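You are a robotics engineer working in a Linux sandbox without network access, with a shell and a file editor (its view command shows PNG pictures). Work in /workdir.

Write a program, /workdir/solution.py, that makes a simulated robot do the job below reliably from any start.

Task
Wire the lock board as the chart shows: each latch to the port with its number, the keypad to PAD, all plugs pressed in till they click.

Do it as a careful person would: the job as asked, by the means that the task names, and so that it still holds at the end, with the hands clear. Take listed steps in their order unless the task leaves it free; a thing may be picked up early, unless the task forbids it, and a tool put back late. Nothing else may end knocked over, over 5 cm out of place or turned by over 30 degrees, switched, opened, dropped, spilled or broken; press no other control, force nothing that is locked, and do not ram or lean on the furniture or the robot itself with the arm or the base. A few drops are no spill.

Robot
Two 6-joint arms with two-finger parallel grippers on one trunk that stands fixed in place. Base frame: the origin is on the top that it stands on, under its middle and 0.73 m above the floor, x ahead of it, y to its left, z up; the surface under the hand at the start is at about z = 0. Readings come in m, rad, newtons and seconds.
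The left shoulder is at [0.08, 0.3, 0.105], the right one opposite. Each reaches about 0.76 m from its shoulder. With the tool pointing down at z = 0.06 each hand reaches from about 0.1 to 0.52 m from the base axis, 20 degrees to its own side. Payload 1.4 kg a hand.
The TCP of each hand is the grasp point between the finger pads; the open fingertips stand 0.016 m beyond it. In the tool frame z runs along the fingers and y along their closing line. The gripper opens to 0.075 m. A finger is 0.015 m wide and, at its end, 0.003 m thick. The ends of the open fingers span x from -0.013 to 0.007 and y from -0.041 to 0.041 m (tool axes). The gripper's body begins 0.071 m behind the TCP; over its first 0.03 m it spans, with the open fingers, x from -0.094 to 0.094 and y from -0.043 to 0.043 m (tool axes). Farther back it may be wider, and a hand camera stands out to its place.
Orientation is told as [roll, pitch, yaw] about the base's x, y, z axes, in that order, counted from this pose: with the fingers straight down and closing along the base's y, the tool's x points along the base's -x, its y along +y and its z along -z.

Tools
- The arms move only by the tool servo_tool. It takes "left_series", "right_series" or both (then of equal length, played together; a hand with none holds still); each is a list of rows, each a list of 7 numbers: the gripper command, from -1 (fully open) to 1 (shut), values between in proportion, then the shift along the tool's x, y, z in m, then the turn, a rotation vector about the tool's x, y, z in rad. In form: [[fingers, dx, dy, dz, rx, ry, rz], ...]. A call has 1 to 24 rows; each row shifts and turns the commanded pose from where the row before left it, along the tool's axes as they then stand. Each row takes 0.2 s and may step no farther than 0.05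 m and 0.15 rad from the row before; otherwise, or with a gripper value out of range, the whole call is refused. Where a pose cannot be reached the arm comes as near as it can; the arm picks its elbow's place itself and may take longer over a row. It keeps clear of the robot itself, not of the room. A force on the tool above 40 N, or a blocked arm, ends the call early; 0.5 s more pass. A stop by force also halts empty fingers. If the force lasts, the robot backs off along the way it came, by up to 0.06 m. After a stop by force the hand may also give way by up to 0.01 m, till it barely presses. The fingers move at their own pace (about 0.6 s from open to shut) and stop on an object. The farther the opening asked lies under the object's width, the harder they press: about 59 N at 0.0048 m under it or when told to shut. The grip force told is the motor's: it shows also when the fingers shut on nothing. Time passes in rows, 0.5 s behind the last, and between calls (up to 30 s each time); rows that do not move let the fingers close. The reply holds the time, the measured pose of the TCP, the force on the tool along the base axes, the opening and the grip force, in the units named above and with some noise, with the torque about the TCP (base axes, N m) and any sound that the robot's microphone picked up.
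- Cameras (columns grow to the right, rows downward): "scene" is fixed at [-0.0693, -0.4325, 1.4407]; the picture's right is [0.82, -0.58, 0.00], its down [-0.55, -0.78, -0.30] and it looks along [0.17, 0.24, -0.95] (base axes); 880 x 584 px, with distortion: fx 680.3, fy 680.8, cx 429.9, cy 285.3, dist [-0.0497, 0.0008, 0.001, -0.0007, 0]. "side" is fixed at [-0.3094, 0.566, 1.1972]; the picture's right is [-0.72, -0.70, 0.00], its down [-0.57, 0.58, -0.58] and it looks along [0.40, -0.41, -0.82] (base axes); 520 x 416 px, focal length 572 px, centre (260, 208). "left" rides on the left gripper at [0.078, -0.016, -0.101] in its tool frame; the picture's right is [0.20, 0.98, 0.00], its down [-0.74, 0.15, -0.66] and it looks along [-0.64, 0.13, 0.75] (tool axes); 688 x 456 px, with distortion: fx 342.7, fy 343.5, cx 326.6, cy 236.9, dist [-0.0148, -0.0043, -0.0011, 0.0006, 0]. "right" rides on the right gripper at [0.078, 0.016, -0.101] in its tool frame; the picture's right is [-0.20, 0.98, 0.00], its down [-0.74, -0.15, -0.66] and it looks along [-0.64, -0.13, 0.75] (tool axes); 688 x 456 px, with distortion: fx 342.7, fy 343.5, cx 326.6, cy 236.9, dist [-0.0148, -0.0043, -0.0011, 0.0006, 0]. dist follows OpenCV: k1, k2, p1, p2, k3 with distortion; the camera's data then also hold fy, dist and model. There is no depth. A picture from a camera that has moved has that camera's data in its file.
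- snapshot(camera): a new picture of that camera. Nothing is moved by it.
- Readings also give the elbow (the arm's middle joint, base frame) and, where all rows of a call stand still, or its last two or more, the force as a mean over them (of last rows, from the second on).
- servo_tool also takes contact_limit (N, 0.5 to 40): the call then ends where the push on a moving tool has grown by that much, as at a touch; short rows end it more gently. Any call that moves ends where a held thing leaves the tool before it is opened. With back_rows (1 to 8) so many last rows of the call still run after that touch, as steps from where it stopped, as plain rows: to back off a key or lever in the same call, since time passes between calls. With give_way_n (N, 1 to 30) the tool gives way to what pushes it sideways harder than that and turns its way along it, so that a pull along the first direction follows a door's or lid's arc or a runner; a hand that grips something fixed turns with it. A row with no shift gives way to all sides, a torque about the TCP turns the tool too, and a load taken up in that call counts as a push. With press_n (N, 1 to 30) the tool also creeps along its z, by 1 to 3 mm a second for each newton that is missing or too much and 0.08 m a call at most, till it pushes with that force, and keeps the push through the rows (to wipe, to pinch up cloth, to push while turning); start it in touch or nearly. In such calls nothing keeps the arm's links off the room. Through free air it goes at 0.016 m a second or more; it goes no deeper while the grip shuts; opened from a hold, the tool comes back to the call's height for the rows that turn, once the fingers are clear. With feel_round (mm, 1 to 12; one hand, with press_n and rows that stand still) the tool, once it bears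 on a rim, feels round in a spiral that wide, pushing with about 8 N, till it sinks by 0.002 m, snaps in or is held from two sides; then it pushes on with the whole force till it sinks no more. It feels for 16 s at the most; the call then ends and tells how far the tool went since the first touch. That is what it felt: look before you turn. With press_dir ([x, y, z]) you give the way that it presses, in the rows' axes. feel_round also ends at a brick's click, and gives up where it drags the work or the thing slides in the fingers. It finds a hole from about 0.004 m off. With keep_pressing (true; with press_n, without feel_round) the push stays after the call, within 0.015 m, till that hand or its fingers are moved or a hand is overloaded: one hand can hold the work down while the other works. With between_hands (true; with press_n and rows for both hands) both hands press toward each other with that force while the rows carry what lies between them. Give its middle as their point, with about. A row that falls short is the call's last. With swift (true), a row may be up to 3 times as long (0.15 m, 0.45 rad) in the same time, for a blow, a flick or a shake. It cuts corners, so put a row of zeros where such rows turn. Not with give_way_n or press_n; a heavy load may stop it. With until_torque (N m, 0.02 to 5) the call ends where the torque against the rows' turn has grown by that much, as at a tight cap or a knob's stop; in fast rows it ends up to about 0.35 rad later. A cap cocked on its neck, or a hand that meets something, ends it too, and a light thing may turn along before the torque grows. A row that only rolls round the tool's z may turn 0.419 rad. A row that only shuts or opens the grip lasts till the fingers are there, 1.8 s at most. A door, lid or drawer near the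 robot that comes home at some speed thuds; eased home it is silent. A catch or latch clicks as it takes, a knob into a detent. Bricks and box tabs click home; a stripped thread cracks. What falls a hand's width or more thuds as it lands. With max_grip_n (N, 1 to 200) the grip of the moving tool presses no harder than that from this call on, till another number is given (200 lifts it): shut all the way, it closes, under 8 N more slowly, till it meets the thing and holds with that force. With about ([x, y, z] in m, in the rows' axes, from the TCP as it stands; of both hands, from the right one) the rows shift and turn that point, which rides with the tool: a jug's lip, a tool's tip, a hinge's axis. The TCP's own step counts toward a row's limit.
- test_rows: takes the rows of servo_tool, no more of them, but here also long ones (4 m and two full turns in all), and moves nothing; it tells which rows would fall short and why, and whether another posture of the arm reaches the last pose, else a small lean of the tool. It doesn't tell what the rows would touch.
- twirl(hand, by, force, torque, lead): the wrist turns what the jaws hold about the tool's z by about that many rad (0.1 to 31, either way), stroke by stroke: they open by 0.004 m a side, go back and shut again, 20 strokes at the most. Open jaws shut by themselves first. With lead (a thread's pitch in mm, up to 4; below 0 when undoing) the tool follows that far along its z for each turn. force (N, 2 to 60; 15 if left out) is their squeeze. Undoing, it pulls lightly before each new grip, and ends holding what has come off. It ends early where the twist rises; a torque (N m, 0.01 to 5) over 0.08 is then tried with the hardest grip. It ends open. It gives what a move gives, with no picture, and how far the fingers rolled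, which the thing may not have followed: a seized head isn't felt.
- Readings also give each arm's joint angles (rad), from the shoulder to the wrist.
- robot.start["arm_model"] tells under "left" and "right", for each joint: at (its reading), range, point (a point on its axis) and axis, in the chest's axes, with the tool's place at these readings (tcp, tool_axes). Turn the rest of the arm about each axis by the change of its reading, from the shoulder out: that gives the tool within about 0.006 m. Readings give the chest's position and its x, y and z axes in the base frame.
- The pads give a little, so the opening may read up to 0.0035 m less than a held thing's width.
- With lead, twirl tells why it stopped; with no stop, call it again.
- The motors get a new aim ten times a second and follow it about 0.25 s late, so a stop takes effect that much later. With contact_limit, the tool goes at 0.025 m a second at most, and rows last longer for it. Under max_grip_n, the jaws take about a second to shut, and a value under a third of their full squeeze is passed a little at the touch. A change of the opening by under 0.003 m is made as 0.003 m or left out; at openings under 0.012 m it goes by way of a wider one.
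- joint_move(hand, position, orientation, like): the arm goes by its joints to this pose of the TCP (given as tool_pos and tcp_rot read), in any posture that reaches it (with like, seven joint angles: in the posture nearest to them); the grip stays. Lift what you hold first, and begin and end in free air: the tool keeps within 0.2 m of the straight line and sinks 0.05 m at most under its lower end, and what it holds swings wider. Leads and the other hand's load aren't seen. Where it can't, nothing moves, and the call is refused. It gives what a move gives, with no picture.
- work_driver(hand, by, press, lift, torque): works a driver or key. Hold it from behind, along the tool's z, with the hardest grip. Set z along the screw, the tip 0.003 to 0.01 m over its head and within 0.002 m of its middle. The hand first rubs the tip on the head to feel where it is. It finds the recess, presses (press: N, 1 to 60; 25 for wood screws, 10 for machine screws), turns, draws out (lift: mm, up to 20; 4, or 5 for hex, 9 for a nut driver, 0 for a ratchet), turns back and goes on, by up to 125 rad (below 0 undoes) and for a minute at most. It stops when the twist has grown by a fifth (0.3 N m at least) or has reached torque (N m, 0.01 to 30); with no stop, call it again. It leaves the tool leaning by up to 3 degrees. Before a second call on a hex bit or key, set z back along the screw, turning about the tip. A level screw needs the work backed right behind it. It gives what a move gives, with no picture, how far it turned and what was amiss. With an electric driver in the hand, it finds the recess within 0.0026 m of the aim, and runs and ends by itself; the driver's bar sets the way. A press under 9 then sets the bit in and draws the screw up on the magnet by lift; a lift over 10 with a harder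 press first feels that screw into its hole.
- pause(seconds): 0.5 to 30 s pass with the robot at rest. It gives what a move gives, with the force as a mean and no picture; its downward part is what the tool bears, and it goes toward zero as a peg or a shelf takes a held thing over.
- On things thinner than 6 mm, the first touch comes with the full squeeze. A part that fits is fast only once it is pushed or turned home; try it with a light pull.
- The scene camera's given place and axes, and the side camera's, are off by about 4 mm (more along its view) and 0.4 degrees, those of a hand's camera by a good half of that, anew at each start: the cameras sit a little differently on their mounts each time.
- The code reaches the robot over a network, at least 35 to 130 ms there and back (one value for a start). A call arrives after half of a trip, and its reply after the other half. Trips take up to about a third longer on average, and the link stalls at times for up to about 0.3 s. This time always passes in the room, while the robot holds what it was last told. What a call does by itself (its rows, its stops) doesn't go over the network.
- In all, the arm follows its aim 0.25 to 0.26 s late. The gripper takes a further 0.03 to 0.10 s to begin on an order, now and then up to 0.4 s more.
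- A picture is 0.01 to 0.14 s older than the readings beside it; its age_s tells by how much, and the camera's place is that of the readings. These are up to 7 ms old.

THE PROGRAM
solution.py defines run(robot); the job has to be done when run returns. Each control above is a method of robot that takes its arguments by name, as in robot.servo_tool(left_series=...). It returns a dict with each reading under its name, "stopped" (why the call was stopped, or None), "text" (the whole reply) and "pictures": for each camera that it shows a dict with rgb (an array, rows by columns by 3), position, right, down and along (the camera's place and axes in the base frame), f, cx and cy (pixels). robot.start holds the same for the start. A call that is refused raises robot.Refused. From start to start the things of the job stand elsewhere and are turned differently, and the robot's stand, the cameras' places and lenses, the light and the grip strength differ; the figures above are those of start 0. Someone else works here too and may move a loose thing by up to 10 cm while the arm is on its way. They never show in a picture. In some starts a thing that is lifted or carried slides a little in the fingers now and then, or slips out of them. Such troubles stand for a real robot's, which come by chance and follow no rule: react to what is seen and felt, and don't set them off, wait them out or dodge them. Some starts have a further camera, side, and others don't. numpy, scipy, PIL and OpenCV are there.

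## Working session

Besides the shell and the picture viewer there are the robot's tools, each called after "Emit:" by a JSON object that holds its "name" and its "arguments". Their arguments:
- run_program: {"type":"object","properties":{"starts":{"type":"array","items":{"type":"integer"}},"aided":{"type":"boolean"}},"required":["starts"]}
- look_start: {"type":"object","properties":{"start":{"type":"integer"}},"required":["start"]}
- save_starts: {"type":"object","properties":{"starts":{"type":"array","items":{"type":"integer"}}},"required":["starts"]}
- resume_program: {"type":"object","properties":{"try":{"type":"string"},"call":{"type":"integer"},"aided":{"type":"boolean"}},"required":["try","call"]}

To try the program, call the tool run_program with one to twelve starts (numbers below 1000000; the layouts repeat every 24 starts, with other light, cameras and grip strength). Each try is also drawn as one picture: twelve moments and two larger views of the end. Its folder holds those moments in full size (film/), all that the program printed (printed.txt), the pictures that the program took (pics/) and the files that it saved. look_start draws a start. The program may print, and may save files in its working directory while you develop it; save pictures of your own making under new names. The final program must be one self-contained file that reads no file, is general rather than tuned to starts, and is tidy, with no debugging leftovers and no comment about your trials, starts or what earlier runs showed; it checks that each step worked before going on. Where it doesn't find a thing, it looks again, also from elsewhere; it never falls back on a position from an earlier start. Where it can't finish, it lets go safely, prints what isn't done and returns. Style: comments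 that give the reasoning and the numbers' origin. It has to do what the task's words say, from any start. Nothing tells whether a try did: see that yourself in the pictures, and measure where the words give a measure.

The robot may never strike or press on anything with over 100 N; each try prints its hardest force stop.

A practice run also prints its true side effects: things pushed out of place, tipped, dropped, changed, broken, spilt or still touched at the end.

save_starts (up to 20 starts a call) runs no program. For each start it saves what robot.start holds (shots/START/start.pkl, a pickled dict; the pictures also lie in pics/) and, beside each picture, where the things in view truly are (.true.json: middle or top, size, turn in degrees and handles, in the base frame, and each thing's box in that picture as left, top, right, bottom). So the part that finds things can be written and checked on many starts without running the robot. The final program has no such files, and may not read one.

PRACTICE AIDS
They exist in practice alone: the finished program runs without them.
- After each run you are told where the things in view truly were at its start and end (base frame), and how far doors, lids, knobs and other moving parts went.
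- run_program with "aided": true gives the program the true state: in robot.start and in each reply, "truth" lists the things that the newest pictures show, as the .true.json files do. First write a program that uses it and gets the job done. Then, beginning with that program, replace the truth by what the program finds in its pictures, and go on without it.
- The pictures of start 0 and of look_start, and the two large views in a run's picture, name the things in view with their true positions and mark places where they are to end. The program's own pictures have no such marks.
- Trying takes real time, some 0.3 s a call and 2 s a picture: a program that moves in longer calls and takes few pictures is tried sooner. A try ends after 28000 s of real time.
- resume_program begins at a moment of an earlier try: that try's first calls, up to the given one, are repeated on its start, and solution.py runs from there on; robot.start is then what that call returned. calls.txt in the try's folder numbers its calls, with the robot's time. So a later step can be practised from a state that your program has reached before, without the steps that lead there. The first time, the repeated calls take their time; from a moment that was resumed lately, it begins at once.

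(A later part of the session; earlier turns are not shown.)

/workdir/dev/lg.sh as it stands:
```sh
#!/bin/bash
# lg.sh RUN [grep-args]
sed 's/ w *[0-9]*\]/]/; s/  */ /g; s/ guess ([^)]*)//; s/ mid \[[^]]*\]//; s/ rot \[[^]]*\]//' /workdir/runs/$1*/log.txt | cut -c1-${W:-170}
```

```bash
cd /workdir; dev/lg.sh 025_start20 | head -120
```

```text
[ 3 5.1] plate [394.3 -45.8 18. ] 0.0 chart (np.float64(-270.0), np.float64(180.0)) spots 116 mounts [array([ 79.1, -14.5, -101.9]), array([ 79.2, 16.3, -102.1])]
[ 3 5.1] === CONNECT blue keypad None
[ 5 9.2] v1 right [ -27.9 -101.8 135.8] f91 t31 r-2 marks 16 d[-11.9 -3.2 0.5]
[ 7 12.9] v2 right [ -49.7 -415.2 164. ] f150 t-14 r-0 marks 0 d[0. 0. 0.]
[ 7 12.9] plugs (0.1s) b[ -48.7 -487.1 7.6] hd-152 tl90 y0.0 q0.92; b[ -26.3 -529.8 7.7] hd-152 tl90 y0.0 q0.90
[ 7 12.9] best of 2: 11.6 b[ -48.7 -487.1 7.6] hd-152 tl90 y0.0 q0.92 right [ -43.8 -484.6 17. ] f-152 t15 r0
[ 9 18.0] v3 right [ -32.9 -478.5 70.8] f-152 t15 r0 marks 0 d[0. 0. 0.]
[ 9 18.0] plugs (0.1s) b[ -51.2 -484.1 7. ] hd-151 tl90 y0.0 q0.93; b[ -28.4 -526. 7.6] hd-151 tl90 y0.0 q0.92
[ 9 18.0] track b[ -51.2 -484.1 7. ] hd-151 tl90 y0.0 q0.93 
[ 9 18.0] grasp 6.7 [ -46.4 -481.3 16.4] f-151 t15 r-1 (x2.9 y0.0 z10.5 a75) 0.032
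[ 11 19.9] v4 right [ -43.1 -479. 29. ] f-151 t16 r-0 marks 0 d[0. 0. 0.]
[ 11 19.9] track b[ -52.8 -484.9 6.6] hd-152 tl91 y0.0 q0.88 
[ 11 19.9] grasp 6.7 [ -48. -481.9 15.9] f-152 t16 r-2 (x2.9 y0.0 z10.5 a75) 0.032
[ 15 23.3] v5 right [ -38. -473.4 64.4] f-152 t16 r-2 marks 0 d[0. 0. 0.]
[ 15 23.3] held (x1.0 y-0.0 z11.8 a68) q0.81 open 13.9/53.0 tip [ -63.6 -487.4 50.9] 
[ 15 23.3] cp
[ 15 23.3] TURN (x1.0 y-0.0 z11.8 a68) -> 15 at [-112. -132. 18.] way [ 0. -1. 0.] tilts [-16.3 -10. ]
[ 17 27.4] v6 right [-110.8 -105. 64.3] f-90 t-16 r1 marks 19 d[ 1.1 0.8 -0.4]
[ 17 27.4] held (x1.6 y-0.1 z11.3 a71) q0.80 open 13.9/53.1 tip [-111. -123.9 38.6] 
[ 20 31.5] bear [ 0. -2.5 0. ] aim [-112. -137.2 17.3] got [-113.6 -136.7 14.1] F [ 0.9 3.4 -2.8]
[ 21 31.5] v7 right [-113.2 -113.9 39. ] f-90 t-15 r0 marks 20 d[ 0.2 3.6 -0.5]
[ 21 31.5] held (x0.1 y-0.1 z12.9 a64) q0.92 open 15.0/5.4 tip [-113.2 -129.6 10.3] 
[ 22 33.3] bear [ 0. -4.1 0. ] aim [-112. -137.9 16. ] got [-113.5 -136.9 13.8] F [-1. 1.9 -1.6]
[ 23 33.3] v8 right [-112.9 -120.7 42.2] f-90 t-15 r0 marks 21 d[ 0.5 0.1 -0.1]
[ 23 33.3] held (x-2.3 y-0.1 z14.2 a47) q0.92 open 15.0/5.2 tip [-113. -128.4 7.9] 
[ 24 35.1] bear [ 0. -4.2 0. ] aim [-112. -139.1 11.8] got [-113.6 -139.1 9.6] F [-2.9 -0.4 -0.3]
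[ 25 35.1] v9 right [-113.2 -129.5 43.7] f-90 t-12 r0 marks 20 d[0.4 0.4 0.2]
[ 25 35.1] held (x-5.8 y0.0 z15.0 a27) q0.83 open 15.0/5.6 tip [-113.3 -127.2 6.1] 
[ 26 36.8] bear [ 0. -4.1 0. ] aim [-112. -135.9 8. ] got [-112.5 -139.3 6.2] F [-1.3 1. -0.5]
[ 27 36.8] v10 right [-112.7 -139.8 43.9] f-90 t-10 r0 marks 19 d[-0.4 0.3 -0. ]
[ 27 36.8] held (x-8.9 y0.4 z14.0 a12) q0.83 open 15.0/4.6 tip [-113.3 -129.8 6.6] 
[ 29 39.4] INSERT keypad (x-8.9 y0.4 z14.0 a12) facing 270
[ 31 40.4] v11 right [-150.7 -111.8 84.6] f-90 t-12 r-0 marks 26 d[-1.3 -1.7 -0.9]
[ 31 40.4] held (x-10.2 y0.3 z15.3 a11) q0.90 open 13.9/53.4 tip [-150.8 -98.2 46.8] 
[ 33 43.2] bear [-0. -0. -3.5] aim [-151. -97. 15.] got [-153.3 -98.3 17.6] F [-0.5 -0.6 9.8]
[ 34 43.2] v12 right [-151.8 -111. 56.5] f-90 t-11 r0 marks 22 d[0.9 0.1 0.8]
[ 34 43.2] held (x-9.9 y0.3 z15.1 a12) q0.89 open 13.9/53.2 tip [-152.3 -98.9 18.4] 
[ 34 43.2] GAUGED (x-10.3 y0.2 z15.7 a12) tip [-152.3 -98.4 18. ]
[ 35 45.8] bear [-1.2 0.1 -3.5] aim [-166.5 -96.8 15. ] got [-155.4 -96.2 18.5] F [ 5.8 -0.1 5.3]
[ 36 45.8] v13 right [-155.1 -111.3 56.4] f-90 t-12 r-3 marks 22 d[ 1.7 -1.7 -0.3]
[ 37 48.3] bear [-1.2 0.1 -3.5] aim [-166.5 -96.9 15. ] got [-154.5 -97.9 18.2] F [ 6.1 -0.3 8.2]
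[ 38 48.3] v14 right [-155. -110.7 56.7] f-90 t-11 r-2 marks 24 d[ 0.7 -0.1 0.1]
[ 39 50.8] bear [-1.2 0.1 -3.5] aim [-166.5 -96.9 15. ] got [-156.5 -97.8 18.3] F [6.9 0.3 6.8]
[ 40 50.8] v15 right [-157.7 -110.3 56.4] f-90 t-11 r-2 marks 22 d[ 0.1 0.6 -0.2]
[ 41 53.4] bear [-1.2 0. -3.5] aim [-166.5 -97. 15. ] got [-156.5 -96.9 17.7] F [ 4. -0.2 9.5]
[ 42 53.4] v16 right [-157.3 -110.3 56.2] f-90 t-12 r-2 marks 22 d[ 0. -0.1 0.2]
[ 42 53.4] slid False [ 8.5 -0.1 -0.1]
[ 44 55.1] v17 right [-165.1 -111.3 73.9] f-90 t-11 r-0 marks 25 d[-2. 0.2 -1.4]
[ 44 55.1] held (x-10.6 y0.2 z15.7 a12) q0.93 open 13.9/53.2 tip [-165. -98. 35.5] 
[ 46 57.9] bear [-0. -0. -3.5] aim [-179. -97. 15.] got [-180.9 -99.3 16.7] F [-1.5 -1.5 7.4]
[ 47 57.9] v18 right [-180.6 -111.6 56.3] f-90 t-11 r1 marks 26 d[-0.2 1. 1.3]
[ 47 57.9] held (x-10.1 y0.2 z15.4 a12) q0.88 open 13.9/52.7 tip [-181.2 -98.9 18.2] 
[ 47 57.9] GAUGED (x-10.3 y0.2 z15.6 a12) tip [-181.1 -98.7 18. ]
[ 48 60.5] bear [ 1.2 0.1 -3.5] aim [-163.5 -96.8 15. ] got [-178.3 -99.7 18. ] F [-4.7 -2.1 8.6]
[ 49 60.5] v19 right [-177.9 -111.9 56.2] f-90 t-12 r3 marks 23 d[-1.9 1.2 0.1]
[ 50 63.0] bear [ 1.2 0.1 -3.5] aim [-163.5 -96.9 15. ] got [-179.5 -98.9 17.8] F [-5.4 -0.9 9.7]
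[ 51 63.0] v20 right [-177.1 -111.9 56.1] f-90 t-13 r3 marks 24 d[0.3 0.6 0.3]
[ 52 65.6] bear [ 1.2 0.1 -3.5] aim [-163.5 -96.9 15. ] got [-178.2 -98.1 18.5] F [-7.8 -0.6 8.8]
[ 53 65.6] v21 right [-176.3 -111.6 56.2] f-90 t-12 r3 marks 23 d[-0.3 -0.1 -0.3]
[ 54 68.2] bear [ 1.2 0.1 -3.5] aim [-163.5 -96.9 15. ] got [-178.9 -98.3 17.9] F [-7.2 -2.1 10.8]
[ 55 68.2] v22 right [-176.5 -111.8 56.1] f-90 t-12 r3 marks 25 d[0.4 0.1 0.1]
[ 55 68.2] slid False [-13.5 -1.2 0.1]
[ 57 70.1] v23 right [-175.3 -116. 73.5] f-90 t-12 r2 marks 27 d[ 0.1 -0.7 -0.8]
[ 57 70.1] held (x-10.7 y0.1 z15.8 a11) q0.91 open 13.9/52.8 tip [-177.1 -101.9 35.3] 
[ 59 73.0] bear [-0. -0. -3.5] aim [-151. -97. 15.] got [-150.1 -97.1 17.5] F [ 1. 1. 11.1]
[ 60 73.0] v24 right [-148.5 -111.4 56.3] f-90 t-11 r-0 marks 24 d[ 1.5 -1.1 0.3]
[ 60 73.0] held (x-10.2 y0.2 z15.5 a12) q0.89 open 13.9/53.2 tip [-148.6 -99. 18. ] 
[ 60 73.0] GAUGED (x-10.2 y0.2 z15.5 a12) tip [-148.6 -99. 18. ]
[ 61 75.6] bear [-1.2 0.1 -3.5] aim [-166.5 -96.8 15. ] got [-155. -95.9 18.5] F [ 4.3 -0.7 5.3]
[ 62 75.6] v25 right [-155.5 -110. 56. ] f-90 t-12 r-3 marks 21 d[ 1.1 -0.8 -0.5]
[ 63 78.1] bear [-1.2 -0. -3.5] aim [-166.5 -97. 15. ] got [-154.7 -96.6 17.7] F [ 5.8 -0.5 9. ]
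[ 64 78.1] v26 right [-155.2 -109.7 56. ] f-90 t-12 r-2 marks 21 d[ 0.7 -0.2 0.2]
[ 65 80.7] bear [-1.2 -0. -3.5] aim [-166.5 -97. 15. ] got [-156.8 -96.7 18. ] F [5.8 0.1 5.2]
[ 66 80.7] v27 right [-158.2 -109.5 55.9] f-90 t-12 r-2 marks 21 d[-0.2 0.3 -0.1]
[ 67 83.2] bear [-1.2 -0.1 -3.5] aim [-166.5 -97.1 15. ] got [-157.2 -96.3 17.6] F [5.7 0.1 8. ]
[ 68 83.2] v28 right [-158.1 -109.6 55.7] f-90 t-12 r-2 marks 21 d[0.1 0. 0.1]
[ 68 83.2] slid False [ 7.9 0.7 -0.2]
[ 69 85.0] RECOVER <run_path>.Setback: the plug does not click into keypad
[ 74 92.5] === CONNECT blue keypad None
[ 74 92.5] best of 0: inf
[ 78 97.9] v29 right [ -46.1 -341.3 161.7] f180 t-15 r0 marks 4 d[1.7 0.2 0.5]
[ 78 97.9] plugs (0.1s) b[ 35.9 -279.9 8. ] hd96 tl91 y0.0 q0.91; b[ -22.8 -431.4 8. ] hd-98 tl90 y0.0 q0.83
[ 78 97.9] best of 2: 9.4 b[ 35.9 -279.9 8. ] hd96 tl91 y0.0 q0.91 right [ 36.4 -285.5 17.3] f96 t16 r-0
[ 80 104.5] v30 right [ 37.9 -301.4 69.8] f95 t15 r-0 marks 0 d[0. 0. 0.]
[ 80 104.5] track b[ 32.2 -279.6 14.1] hd100 tl91 y0.0 q0.81 
[ 80 104.5] grasp 5.8 [ 32.7 -285.3 23.4] f100 t16 r3 (x2.9 y0.0 z10.5 a75) 0.032
[ 82 106.1] v31 right [ 31.5 -290. 34.3] f100 t17 r2 marks 0 d[0. 0. 0.]
[ 82 106.1] track b[ 31.8 -279. 8.9] hd101 tl93 y0.1 q0.81 
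[ 82 106.1] grasp 6.2 [ 32.2 -285. 18. ] f100 t18 r4 (x2.9 y0.0 z10.5 a75) 0.032
[ 86 109.3] v32 right [ 30.5 -302.5 66.5] f100 t18 r4 marks 0 d[0. 0. 0.]
[ 86 109.3] held (x2.7 y0.0 z9.8 a77) q0.94 open 13.9/53.1 tip [ 25.6 -272.3 60.2] 
[ 86 109.3] cp
[ 86 109.3] TURN (x2.7 y0.0 z9.8 a77) -> 15 at [-112. -132. 18.] way [ 0. -1. 0.] tilts [-24.7 -10. ]
[ 89 116.8] v33 right [-111.6 -105.5 63.5] f-90 t-25 r0 marks 18 d[-0.5 -0.6 0.1]
[ 89 116.8] held (x2.7 y0.1 z10.2 a72) q0.88 open 13.9/53.0 tip [-111.8 -122.1 36.1] 
[ 92 121.5] bear [ 0. -2.5 0. ] aim [-112. -137.4 17.2] got [-113.5 -136. 14.8] F [ 0.4 1.5 -2.8]
[ 93 121.5] v34 right [-113.5 -114.6 39.9] f-89 t-20 r0 marks 20 d[-0.1 2.7 -0.8]
[ 93 121.5] held (x0.9 y-0.1 z12.2 a65) q0.93 open 15.0/4.5 tip [-113.4 -128.6 10.2] 
[ 94 123.4] bear [ 0. -4. 0.] aim [-112. -138.1 15.6] got [-114.5 -135.9 13.2] F [ 0.5 3.2 -1.4]
[ 95 123.4] v35 right [-113.7 -119.8 42.4] f-90 t-19 r0 marks 18 d[0.6 1.2 0.1]
[ 95 123.4] held (x-0.8 y-0.1 z12.8 a51) q0.94 open 15.0/5.2 tip [-113.8 -128. 9.3] 
[ 96 125.2] bear [ 0. -4.5 0. ] aim [-112. -138.8 12.6] got [-113.7 -137. 10. ] F [-2.5 0.3 -1.6]
[ 97 125.2] v36 right [-113. -126.5 43.1] f-90 t-15 r1 marks 23 d[0.4 0.1 0.6]
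[ 97 125.2] held (x-4.6 y-0.0 z15.3 a37) q0.87 open 15.0/5.1 tip [-113.3 -127.4 6.3] 
[ 98 127.0] bear [ 0. -5.1 0. ] aim [-112. -139.7 9.1] got [-114.1 -141.1 6.8] F [-3.9 0.7 -1.2]
[ 99 127.0] v37 right [-113.5 -137.3 43.3] f-90 t-11 r1 marks 20 d[ 0.2 0.5 -0.1]
[ 99 127.0] held (x-8.3 y0.8 z15.6 a22) q0.70 open 15.0/4.8 tip [-114.6 -130.8 5. ] 
[ 100 128.7] bear [ 0. -5.6 0. ] aim [-112. -132.6 7.6] got [-114.9 -133. 5. ] F [-2.9 0. -0.4]
[ 101 128.7] v38 right [-113.3 -138.9 43.3] f-90 t-10 r1 marks 21 d[ 0.3 0.2 -0.1]
[ 101 128.7] held (x-9.7 y0.7 z15.7 a17) q0.72 open 15.0/5.3 tip [-114.5 -129.4 4.9] 
[ 103 131.3] INSERT keypad (x-9.7 y0.7 z15.7 a17) facing 270
[ 105 132.3] v39 right [-150.3 -115. 84.5] f-91 t-17 r0 marks 26 d[-0.9 -2.4 -0.2]
[ 105 132.3] held (x-12.0 y0.4 z17.3 a16) q0.87 open 13.9/52.9 tip [-150.6 -98.5 46.4] 
[ 107 135.1] bear [-0. -0. -3.5] aim [-151. -97. 15.] got [-151.9 -98. 18.5] F [-1.3 -0.9 7.8]
[ 108 135.1] v40 right [-152. -113.5 57.3] f-90 t-17 r0 marks 22 d[-0.4 1. 0.7]
[ 108 135.1] held (x-12.3 y0.3 z17.7 a17) q0.86 open 13.9/53.1 tip [-152.3 -96.9 18.8] 
[ 108 135.1] GAUGED (x-13.1 y0.2 z18.8 a17) tip [-152.1 -95.8 18. ]
[ 109 137.8] bear [-1.2 -0.1 -3.5] aim [-166.5 -97.1 15. ] got [-155.4 -94.2 18.2] F [ 4.5 -1. 6.7]
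[ 110 137.8] v41 right [-155.4 -114. 57. ] f-90 t-18 r-3 marks 19 d[ 1.5 -1.3 -0.1]
[ 111 140.4] bear [-1.2 -0.2 -3.5] aim [-166.5 -97.2 15. ] got [-154.7 -95.3 17.8] F [5.4 0.4 9.6]
```

```bash
cd /workdir; cat src/70_job.py src/90_run.py
```

```text
# ---------------------------------------------------------------------------
# The job
# ---------------------------------------------------------------------------

# The blue lead may lie on the red ones, so it goes first. Far latches go before near ones,
# whose cords would arch in the hand's way.
WIRING = [("blue", "keypad", "PAD")] + [("red", f"latch {n}", f"port {n}") for n in (2, 4, 6, 1, 3, 5)]
HIGH, LOW = 0.16, 0.10          # the TCP's height on its way: over the cords, or with a lead that is tied
SURE = 0.6                      # the share of a plug's outline that has to agree; a cord reaches 0.57
LIGHT_GRIP = 1.5                # N: holds a plug, yet lets 2 to 4 N at its nose turn it


def off_ray(view, through, point):
    """How far a point lies from the line of sight through another."""
    return norm(np.cross(point - view.t, through - view.t)) / norm(through - view.t)


def around(*places):
    return np.vstack([place + ring(0.035, 0)[::2] for place in places])


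def are_mates(a, b):
    """Whether two plugs lie as those of an untouched lead do: level, parallel and side by side."""
    between = b.place - a.place
    return (a.flat and b.flat and a.nose @ b.nose > 0.9 and 0.03 < norm(between) < 0.065
            and abs(between @ a.nose) < 0.015)


class Job:
    def __init__(self, robot):
        self.robot = robot
        self.arms = {hand: Arm(robot, hand) for hand in SIDE}
        self.room = None
        self.active = None          # the arm that is away from its rest
        self.spots = []             # where the scene camera sees red or blue that no hand has looked at
        self.taken_from = None      # the pose at which the plug in the hand was taken
        self.sighted = set()

    # -- getting about

    def prepare(self):
        """Find the plate and clear the view."""
        turns = np.radians(np.arange(-12, 13, 2))
        plate, _ = search_plate([View(self.robot.start["pictures"]["scene"])], (0.4, 0.05), (0.15, 0.35), turns)
        self.room = Room(plate, self.arms)
        for arm in sorted(self.arms.values(), key=lambda arm: -self.room.route(arm, self.room.rest(arm), HIGH)[1]):
            self.park(arm)
        view = self.overview()
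        self.room.plate, score = search_plate([view], (0.4, 0.05), (0.15, 0.35), turns)
        self.room.chart = find_chart(view, self.room.plate)
        self.note_spots(view)

    def overview(self):
        return View(self.robot.snapshot(camera="scene")["pictures"]["scene"])

    def note_spots(self, view):
        self.spots = []
        for kind in SHAPE:
            depth = cv2.distanceTransform((view.colour(kind) > 0).astype(np.uint8), cv2.DIST_L2, 5)
            rows, cols = np.nonzero((depth >= cv2.dilate(depth, np.ones((5, 5)))) & (depth > 1.9) & (depth < 7))
            if len(rows):
                rays = view.rays(np.c_[cols, rows])
                places = view.t + rays * (0.007 - view.t[2]) / rays[:, 2:]
                self.spots += [(kind, place) for place in places if self.room.on_bench(place)]

    def travel(self, arm, pose, height):
        goal = arm.joints_for(*pose)
        if joint_margin(goal) < 0:
            raise Setback(f"the {arm.hand} arm does not reach")
        self.go(arm, goal, height)

    def go(self, arm, goal, height):
        joints, gap = self.room.route(arm, goal, height)
        if gap < 0:
            # No lean clears that line, so go by way of the rest, where the arm is drawn in.
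            between = self.room.rest(arm)
            between[0] = arm.q[0]
            arm.through(self.room.route(arm, between, height)[0])
            joints, _ = self.room.route(arm, goal, height)
        arm.through(joints)

    def park(self, arm):
        arm.open_to(FULL_OPENING)
        self.go(arm, self.room.rest(arm), HIGH)

    def use(self, arm):
        """Only one arm is out at a time. Before its first work it finds itself by the plate."""
        if self.active not in (None, arm):
            self.park(self.active)
        self.active = arm
        earlier = []
        while arm.hand not in self.sighted:
            _, pose, ray = self.room.viewpoint(arm, around(self.room.plate.point(-20, 50 * SIDE[arm.hand])), earlier)
            if pose is None or len(earlier) > 4:
                raise Setback(f"the {arm.hand} hand does not see the plate")
            earlier.append(ray)
            self.travel(arm, pose, HIGH)
            if arm.sight_plate(arm.picture(), self.room.plate):
                self.sighted.add(arm.hand)

    def look(self, arm):
        view = arm.picture()
        arm.sight_plate(view, self.room.plate)
        return view

    # -- finding plugs

    def look_at(self, points, earlier):
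        """A picture of those points by the hand that gets there best, from a new side."""
        options = [(*self.room.viewpoint(arm, points, earlier), arm) for arm in self.arms.values()]
        _, pose, ray, arm = min(options, key=lambda option: option[0] + 1.5 * (option[3] is not self.active))
        if pose is None:
            return None
        earlier.append(ray)
        self.use(arm)
        arm.open_to(FULL_OPENING)
        self.travel(arm, pose, HIGH)
        return self.look(arm)

    def loose_in(self, view, kind, centre, radius, level=0.012):
        """The plugs near `centre` that are in no socket."""
        seated = [plug.place for plug in self.room.seated.values() if plug.kind == kind]

        def wanted(place):
            return norm(place - centre) < radius and all(off_ray(view, place, other) > 0.009 for other in seated)

        return [plug for plug in plugs_in(view, kind, wanted, level)
                if plug.quality > SURE and -0.015 < plug.place[2] < 0.1 and self.room.on_bench(plug.place)
                and all(norm(plug.place - other) > 0.015 for other in seated)]

    def remember(self, view, kind, centre, radius):
        """Bring the list of loose plugs up to date for the part of the bench that the view shows well."""
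        def shown(place):
            return (norm(place - centre) < radius and norm(place - view.t) < 0.42
                    and view.shows(place + 0.02 * CORNERS * [1, 1, 0]).all())

        found = self.loose_in(view, kind, centre, radius)
        self.room.loose = [old for old in self.room.loose if old.kind != kind or not shown(old.place)
                           and all(norm(old.place - new.place) > 0.025 for new in found)] + found
        self.spots = [(colour, place) for colour, place in self.spots if colour != kind or not shown(place)]
        return found

    def best_of(self, plugs, kind, socket):
        """Cost, plug, planner and grasp: the cheapest way to get one of the plugs into the socket."""
        hole, best = self.room.plate.point(*SOCKETS[socket]), (np.inf, None, None, None)
        for plug in sorted(plugs, key=lambda plug: norm(plug.place - hole)):
            for arm in self.arms.values():
                extra = 12 * norm(plug.place - hole) + 0.5 * (arm is not self.active) + plug.trouble
                planner = Planner(self.room, arm, kind, socket, plug.place)
                cost, grasp = planner.grasp(plug, best[0] - extra)
                best = min(best, (cost + extra, plug, planner, grasp), key=first)
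        return best

    def find_spare(self, kind, socket):
        """The best plug of an unused lead for the socket."""
        plate, hole = self.room.plate, self.room.plate.point(*SOCKETS[socket])
        side = np.sign(SOCKETS[socket][1])
        beside = [plate.point(x, s * y, -11) for s in (side, -side) for y in (290, 460) for x in (-200, 0)]
        earlier = []
        for search in range(2 + len(beside)):
            if search == 1:
                self.rest()
                self.note_spots(self.overview())
            while True:
                spots = [place for colour, place in self.spots
                         if colour == kind and (search > 0 or plate.local(place)[1] * side > 0)]
                if not spots:
                    break
                near = min(spots, key=lambda place: norm(place - hole))
                group = [place for place in spots if norm(place - near) < 0.2]
                target = (np.min(group, 0) + np.max(group, 0)) / 2
                view = self.look_at(np.array(group), [])
                self.spots = [spot for spot in self.spots if spot[1] is not near]
                if view:
                    self.remember(view, kind, target, 0.3)
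            view = self.look_at(around(beside[search - 2]), earlier) if search > 1 else None
            if view:
                self.remember(view, kind, beside[search - 2], 0.3)
            best = self.best_of([plug for plug in self.room.loose if plug.kind == kind], kind, socket)
            if best[1]:
                return best[1:]
        raise Setback(f"no {kind} lead is in reach for {socket}")

    def follow_cord(self, anchor):
        """The free plug on the cord of a seated one, and that cord."""
        views, earlier = [], []
        # The free end has trailed along from where the lead lay, and mostly ends within 0.2 m.
        back = (anchor.source - anchor.place) * [1, 1, 0]
        points = around(anchor.place, anchor.place + 0.04 * UP + 0.06 * anchor.trail,
                        anchor.place * [1, 1, 0] + back * min(1, 0.18 / norm(back)))
        for looks in range(9):
            view = self.look_at(points, earlier)
            if view:
                views = views[-2:] + [view]
                self.remember(view, anchor.kind, anchor.place, 0.34)
            if len(views) > 1:
                ends = [plug for plug in self.room.loose if plug.kind == anchor.kind]
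                end, cord, misfit = trace_cord(views, self.room.plate, anchor, ends)
                if end and misfit < 1 + 0.1 * looks:
                    return end, cord
                # Look where the trace has led, or after that all round.
                points = around(*cord[::12], cord[-1])
            if looks > 3:
                points = around(anchor.place, anchor.place * [1, 1, 0] + 0.16 * heading(looks * np.pi / 2 + 0.8))
        raise Setback("the lead's free end is not in sight")

    def fetch(self, end, cord, socket):
        """Lift a free end that can't be taken as it lies by its cord, and set it down on open ground."""
        places, clear = self.room.open_ground(end)
        far = np.linalg.norm(places - cord[0], axis=1)
        rank = np.minimum(clear, 0.05) - 0.1 * np.linalg.norm(places - end.place, axis=1)
        usable = (clear > 0.02) & (0.05 < far) & (far < 0.18) & (np.linalg.norm(places - end.place, axis=1) > 0.04)
        for landing in places[usable][np.argsort(-rank[usable])][:12]:
            plans = [(*plan_fetch(self.room, arm, cord, landing), arm) for arm in self.arms.values()]
            _, poses, arm = min(plans, key=lambda plan: plan[0] + 1.5 * (plan[2] is not self.active))
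            if poses and self.best_of([Plug(end.kind, (TOOL_DOWN, landing + 0.025 * UP), 1.0)], end.kind, socket)[1]:
                break
        else:
            raise Setback("the lead's free end can't be reached")
        self.use(arm)
        arm.open_to(RELEASE_OPENING)
        self.travel(arm, poses[0], HIGH)
        self.look(arm)
        arm.move(poses[1], step=0.015)
        arm.settle(poses[1], GRIP, 0.003, 1)
        arm.open_to(0)
        arm.wait(max_grip_n=200)
        if arm.opening > 0.001:
            arm.move(*poses[2:], step=0.015)
        self.room.loose.remove(end)
        self.release(arm)

    def find_partner(self, socket, anchor):
        """The free end of the lead whose other plug is the seated `anchor`."""
        for _ in range(4):
            end, cord = self.follow_cord(anchor)
            cost, *plan = self.best_of([end], end.kind, socket)
            if cost < np.inf:
                return plan
            self.fetch(end, cord, socket)
            anchor.source = self.active.pose[0]
        raise Setback("the lead's free end can't be taken")

    def track(self, view, plug):
        """The same plug in a new picture."""
        others = [other.place for other in self.room.loose if other is not plug]
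        seen = [either_side(view, refine_plug(view, plug.kind, plug.pose, plug.flat))]
        if seen[0].quality < 0.78:
            seen += [new for new in self.loose_in(view, plug.kind, plug.place, 0.06, plug.place[2])
                     if all(norm(new.place - other) > min(0.015, norm(new.place - plug.place)) for other in others)]
        new = max(seen, key=lambda new: new.quality - 4 * norm(new.place - plug.place))
        self.room.loose = [other for other in self.room.loose if other is not plug]
        if new.quality < 0.5:
            raise Setback("the plug is no longer where it was")
        self.room.loose.append(new)
        return new

    # -- handling a plug

    def pick(self, plug, planner, grasp):
        """Close in on the plug with a new look at each stage, take it and lift it; gives it as held."""
        arm, stages, stage = planner.arm, (0.055, 0.018, 0.0), 0
        self.use(arm)
        arm.open_to(PICK_OPENINGS[0])
        self.travel(arm, backed(grasp.pose, stages[0]), HIGH)
        for _ in range(9):
            plug = self.track(self.look(arm), plug)
            _, grasp = planner.grasp(plug, near=grasp.pose[1])
            if grasp is None:
                raise Setback("the plug can't be taken as it lies")
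            pose, held = grasp.pose, grasp.held
            if stage == 1:
                arm.open_to(grasp.opening)
            turn = norm(rot_vector(arm.pose[1].T @ pose[1]))
            off = norm((pose[1].T @ (arm.at(GRIP) - pose[0]) - GRIP)[:2]) + 0.015 * turn
            if turn > 0.6 or stage == 1 and off > 0.016:
                stage = 0
                arm.move(backed(arm.pose, 0.02))
                self.travel(arm, backed(pose, stages[0]), LOW)
            elif off > (0.025, 0.007)[stage]:
                arm.move(backed(pose, stages[stage]))
            else:
                stage += 1
                arm.move(backed(pose, stages[stage] + 0.012), backed(pose, stages[stage]), step=0.012)
                if stage == 2:
                    break
        else:
            raise Setback("the plug keeps moving")
        arm.settle(pose, GRIP, 0.002, 1)
        arm.open_to(0)
        arm.wait(max_grip_n=200)
        self.taken_from = pose
        self.room.loose = [other for other in self.room.loose if other is not plug and not are_mates(plug, other)]
        self.check_grip(arm)
        arm.move(backed(pose, stages[0]))
        # The pads give by 1 mm for 59 N; the body's sides measure 14 and 15 mm.
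        across = arm.opening + arm.squeeze / 59000 > 0.0144
        return self.see_held(arm, Held(plug.kind, across, held.place, held.angle), 0.006, 0.45)

    @staticmethod
    def check_grip(arm):
        if not 0.0122 < arm.opening < 0.0157:
            raise Setback("the fingers hold no plug by its body")

    def see_held(self, arm, guess, shift=0.003, turn=0.2):
        self.check_grip(arm)
        view = self.look(arm).seen_from(arm.mount)
        held, quality = fit_held(view, guess, shift, turn)
        if quality < 0.6:
            held, quality = max((held, quality), fit_held(view, guess, 0.009, 0.7), key=lambda fit: fit[1])
        if quality < 0.4:
            raise Setback("the plug sits badly in the fingers")
        return held

    def turn(self, arm, turn, height):
        """Turn the plug in the fingers against a wall, with a look after each step; gives it as then held."""
        self.travel(arm, shifted(turn.pose(turn.held, 0.006), 0.03 * UP), height)
        held = self.see_held(arm, turn.held)
        start = turn.pose(held, 0.005)
        arm.move(shifted(start, 0.015 * UP), start, step=0.012)
        arm.settle(start, held.tip, 0.0015, 2)
        arm.wait(2, max_grip_n=LIGHT_GRIP)
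        force = 2.5
        while force < 10 and turn.sense * (held.angle - turn.angle) > np.radians(6):
            aim = turned(held, held.angle - turn.sense * min(abs(held.angle - turn.angle), np.radians(18)))
            arm.bear([turn.pose(held), turn.pose(aim)], held.tip, force * turn.way)
            held = self.see_held(arm, turned(held, (held.angle + aim.angle) / 2), 0.004, 0.35)
            # A step that falls short by a radian's 30 mm at the hand lacks 9 N, at the arm's 0.3 N/mm.
            force += 7 * turn.sense * (held.angle - aim.angle) + 0.1
        arm.wait(2, max_grip_n=200)
        clear = shifted(arm.pose, -0.003 * turn.way)
        arm.move(clear, shifted(clear, 0.03 * UP))
        return held

    def gauged(self, arm, held):
        """The plug that stands on the board's level, seen anew. A picture tells the line of sight
        to it well but its distance badly; the touch tells that."""
        held = self.see_held(arm, held)
        sight = held.place - arm.mount[1]
        stretch = (TOP - arm.at(held.tip)[2]) / (arm.pose[1] @ sight)[2]
        return held.at(held.place + np.clip(stretch, -0.05, 0.05) * sight, held.angle)

    def slide_in(self, arm, held, facing, hole):
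        """Draw the tip over the flat until it drops into the socket's mouth; tells whether it did."""
        for _ in range(4):
            tip = arm.at(held.tip)
            way = (hole - tip) * [1, 1, 0] / norm((hole - tip)[:2])
            line = np.r_[tip[:2], hole[2]], hole + 0.0015 * way
            arm.bear([upright_pose(held, facing, p - 0.003 * UP) for p in line], held.tip, 1.2 * way - 3.5 * UP, 4)
            self.look(arm)
            off = arm.at(held.tip) - hole
            if norm(off[:2]) < (0.003 if off[2] < -0.0013 else 0.0013):
                return True
        return False

    def push(self, arm, held, facing, hole):
        """Push the plug home in steps of force; tells whether it clicked."""
        arm.heard = ""
        # A plug snaps in at 15 to 22 N, 9 mm deep; from about 27 N on it slides in the fingers.
        for force in (18, 26):
            arm.bear([upright_pose(held, facing, hole - 0.009 * UP)], held.tip, -force * UP, 4)
            if "snap" in arm.heard:
                break
        arm.send([(arm.command + arm.q) / 2, arm.q])
        return "snap" in arm.heard

    def insert(self, arm, socket, held, facing, height):
        hole = self.room.plate.point(*SOCKETS[socket])
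        # The flat to touch lies clear of the socket: beside a round one, along a blue one, off the keys.
        aside = 0.009 * heading(facing + np.pi / 2) if held.kind == "red" else 0.014 * self.room.plate.R[:, 0]
        self.travel(arm, upright_pose(held, facing, hole + aside + 0.03 * UP), height)
        for side in (1, -1, 1):
            held = self.see_held(arm, held)
            arm.move(upright_pose(held, facing, hole + side * aside + 0.005 * UP), step=0.012)
            arm.bear([upright_pose(held, facing, hole + side * aside - 0.003 * UP)], held.tip, -3.5 * UP, 3)
            held = self.gauged(arm, held)
            if self.slide_in(arm, held, facing, hole) and self.push(arm, held, facing, hole):
                return
            arm.move(shifted(arm.pose, 0.02 * UP), step=0.005)
        raise Setback(f"the plug does not click into {socket}")

    def release(self, arm):
        arm.open_to(RELEASE_OPENING)
        for _ in range(3):
            arm.wait(2, max_grip_n=200)
            if arm.opening > 0.022:
                break
        self.taken_from = None
        arm.move(shifted(arm.pose, 0.02 * UP), backed(shifted(arm.pose, 0.02 * UP), 0.025), step=0.015)

    def connect(self, kind, socket, tied):
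        """Put a plug into the socket: a new lead's, or the free end of the one in the socket `tied`."""
        plug, planner, grasp = self.find_partner(socket, self.room.seated[tied]) if tied else self.find_spare(kind, socket)
        self.seat(planner, socket, self.pick(plug, planner, grasp), LOW if tied else HIGH)

    def seat(self, planner, socket, held, height):
        arm, kind = planner.arm, planner.kind
        planner.obstacles = self.room.obstacles(arm)
        for turns in itertools.count():
            _, turn, facing = planner.way(held)
            if facing is None or turn and turns == 3:
                raise Setback("the plug can't be pushed in as it is held")
            if turn is None:
                break
            held = self.turn(arm, turn, height)
            height = LOW
        self.insert(arm, socket, held, facing, height)
        seated = Plug(kind, (tool_axes(facing), planner.hole + SHAPE[kind].half[2] * UP), 1.0)
        seated.trail, seated.source = -heading(facing), planner.source
        self.room.seated[socket] = seated
        self.release(arm)

    def rest(self):
        if self.active:
            self.park(self.active)
        self.active = None

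    def recover(self):
        """Put down whatever the hand holds where it was taken, and rise."""
        arm = self.active
        if arm is None:
            return
        if self.taken_from and arm.opening > 0.005:
            pose, self.taken_from = self.taken_from, None
            arm.wait(max_grip_n=200)
            self.travel(arm, backed(pose, 0.055), LOW)
            arm.move(backed(pose, 0.02))
        self.release(arm)

    def next_step(self):
        for kind, a, b in sorted(WIRING, key=lambda lead: not any(end in self.room.seated for end in lead[1:])):
            for socket, other in ((a, b), (b, a)):
                if socket not in self.room.seated:
                    return kind, socket, other if other in self.room.seated else None
        return None

    def work(self):
        setbacks = 0
        while self.next_step() and setbacks < 8:
            try:
                self.connect(*self.next_step())
            except Setback as why:
                setbacks += 1
                print("Trying again:", why)
                self.recover()
        self.rest()
def run(robot):
    job = Job(robot)
    job.prepare()
    job.work()
```

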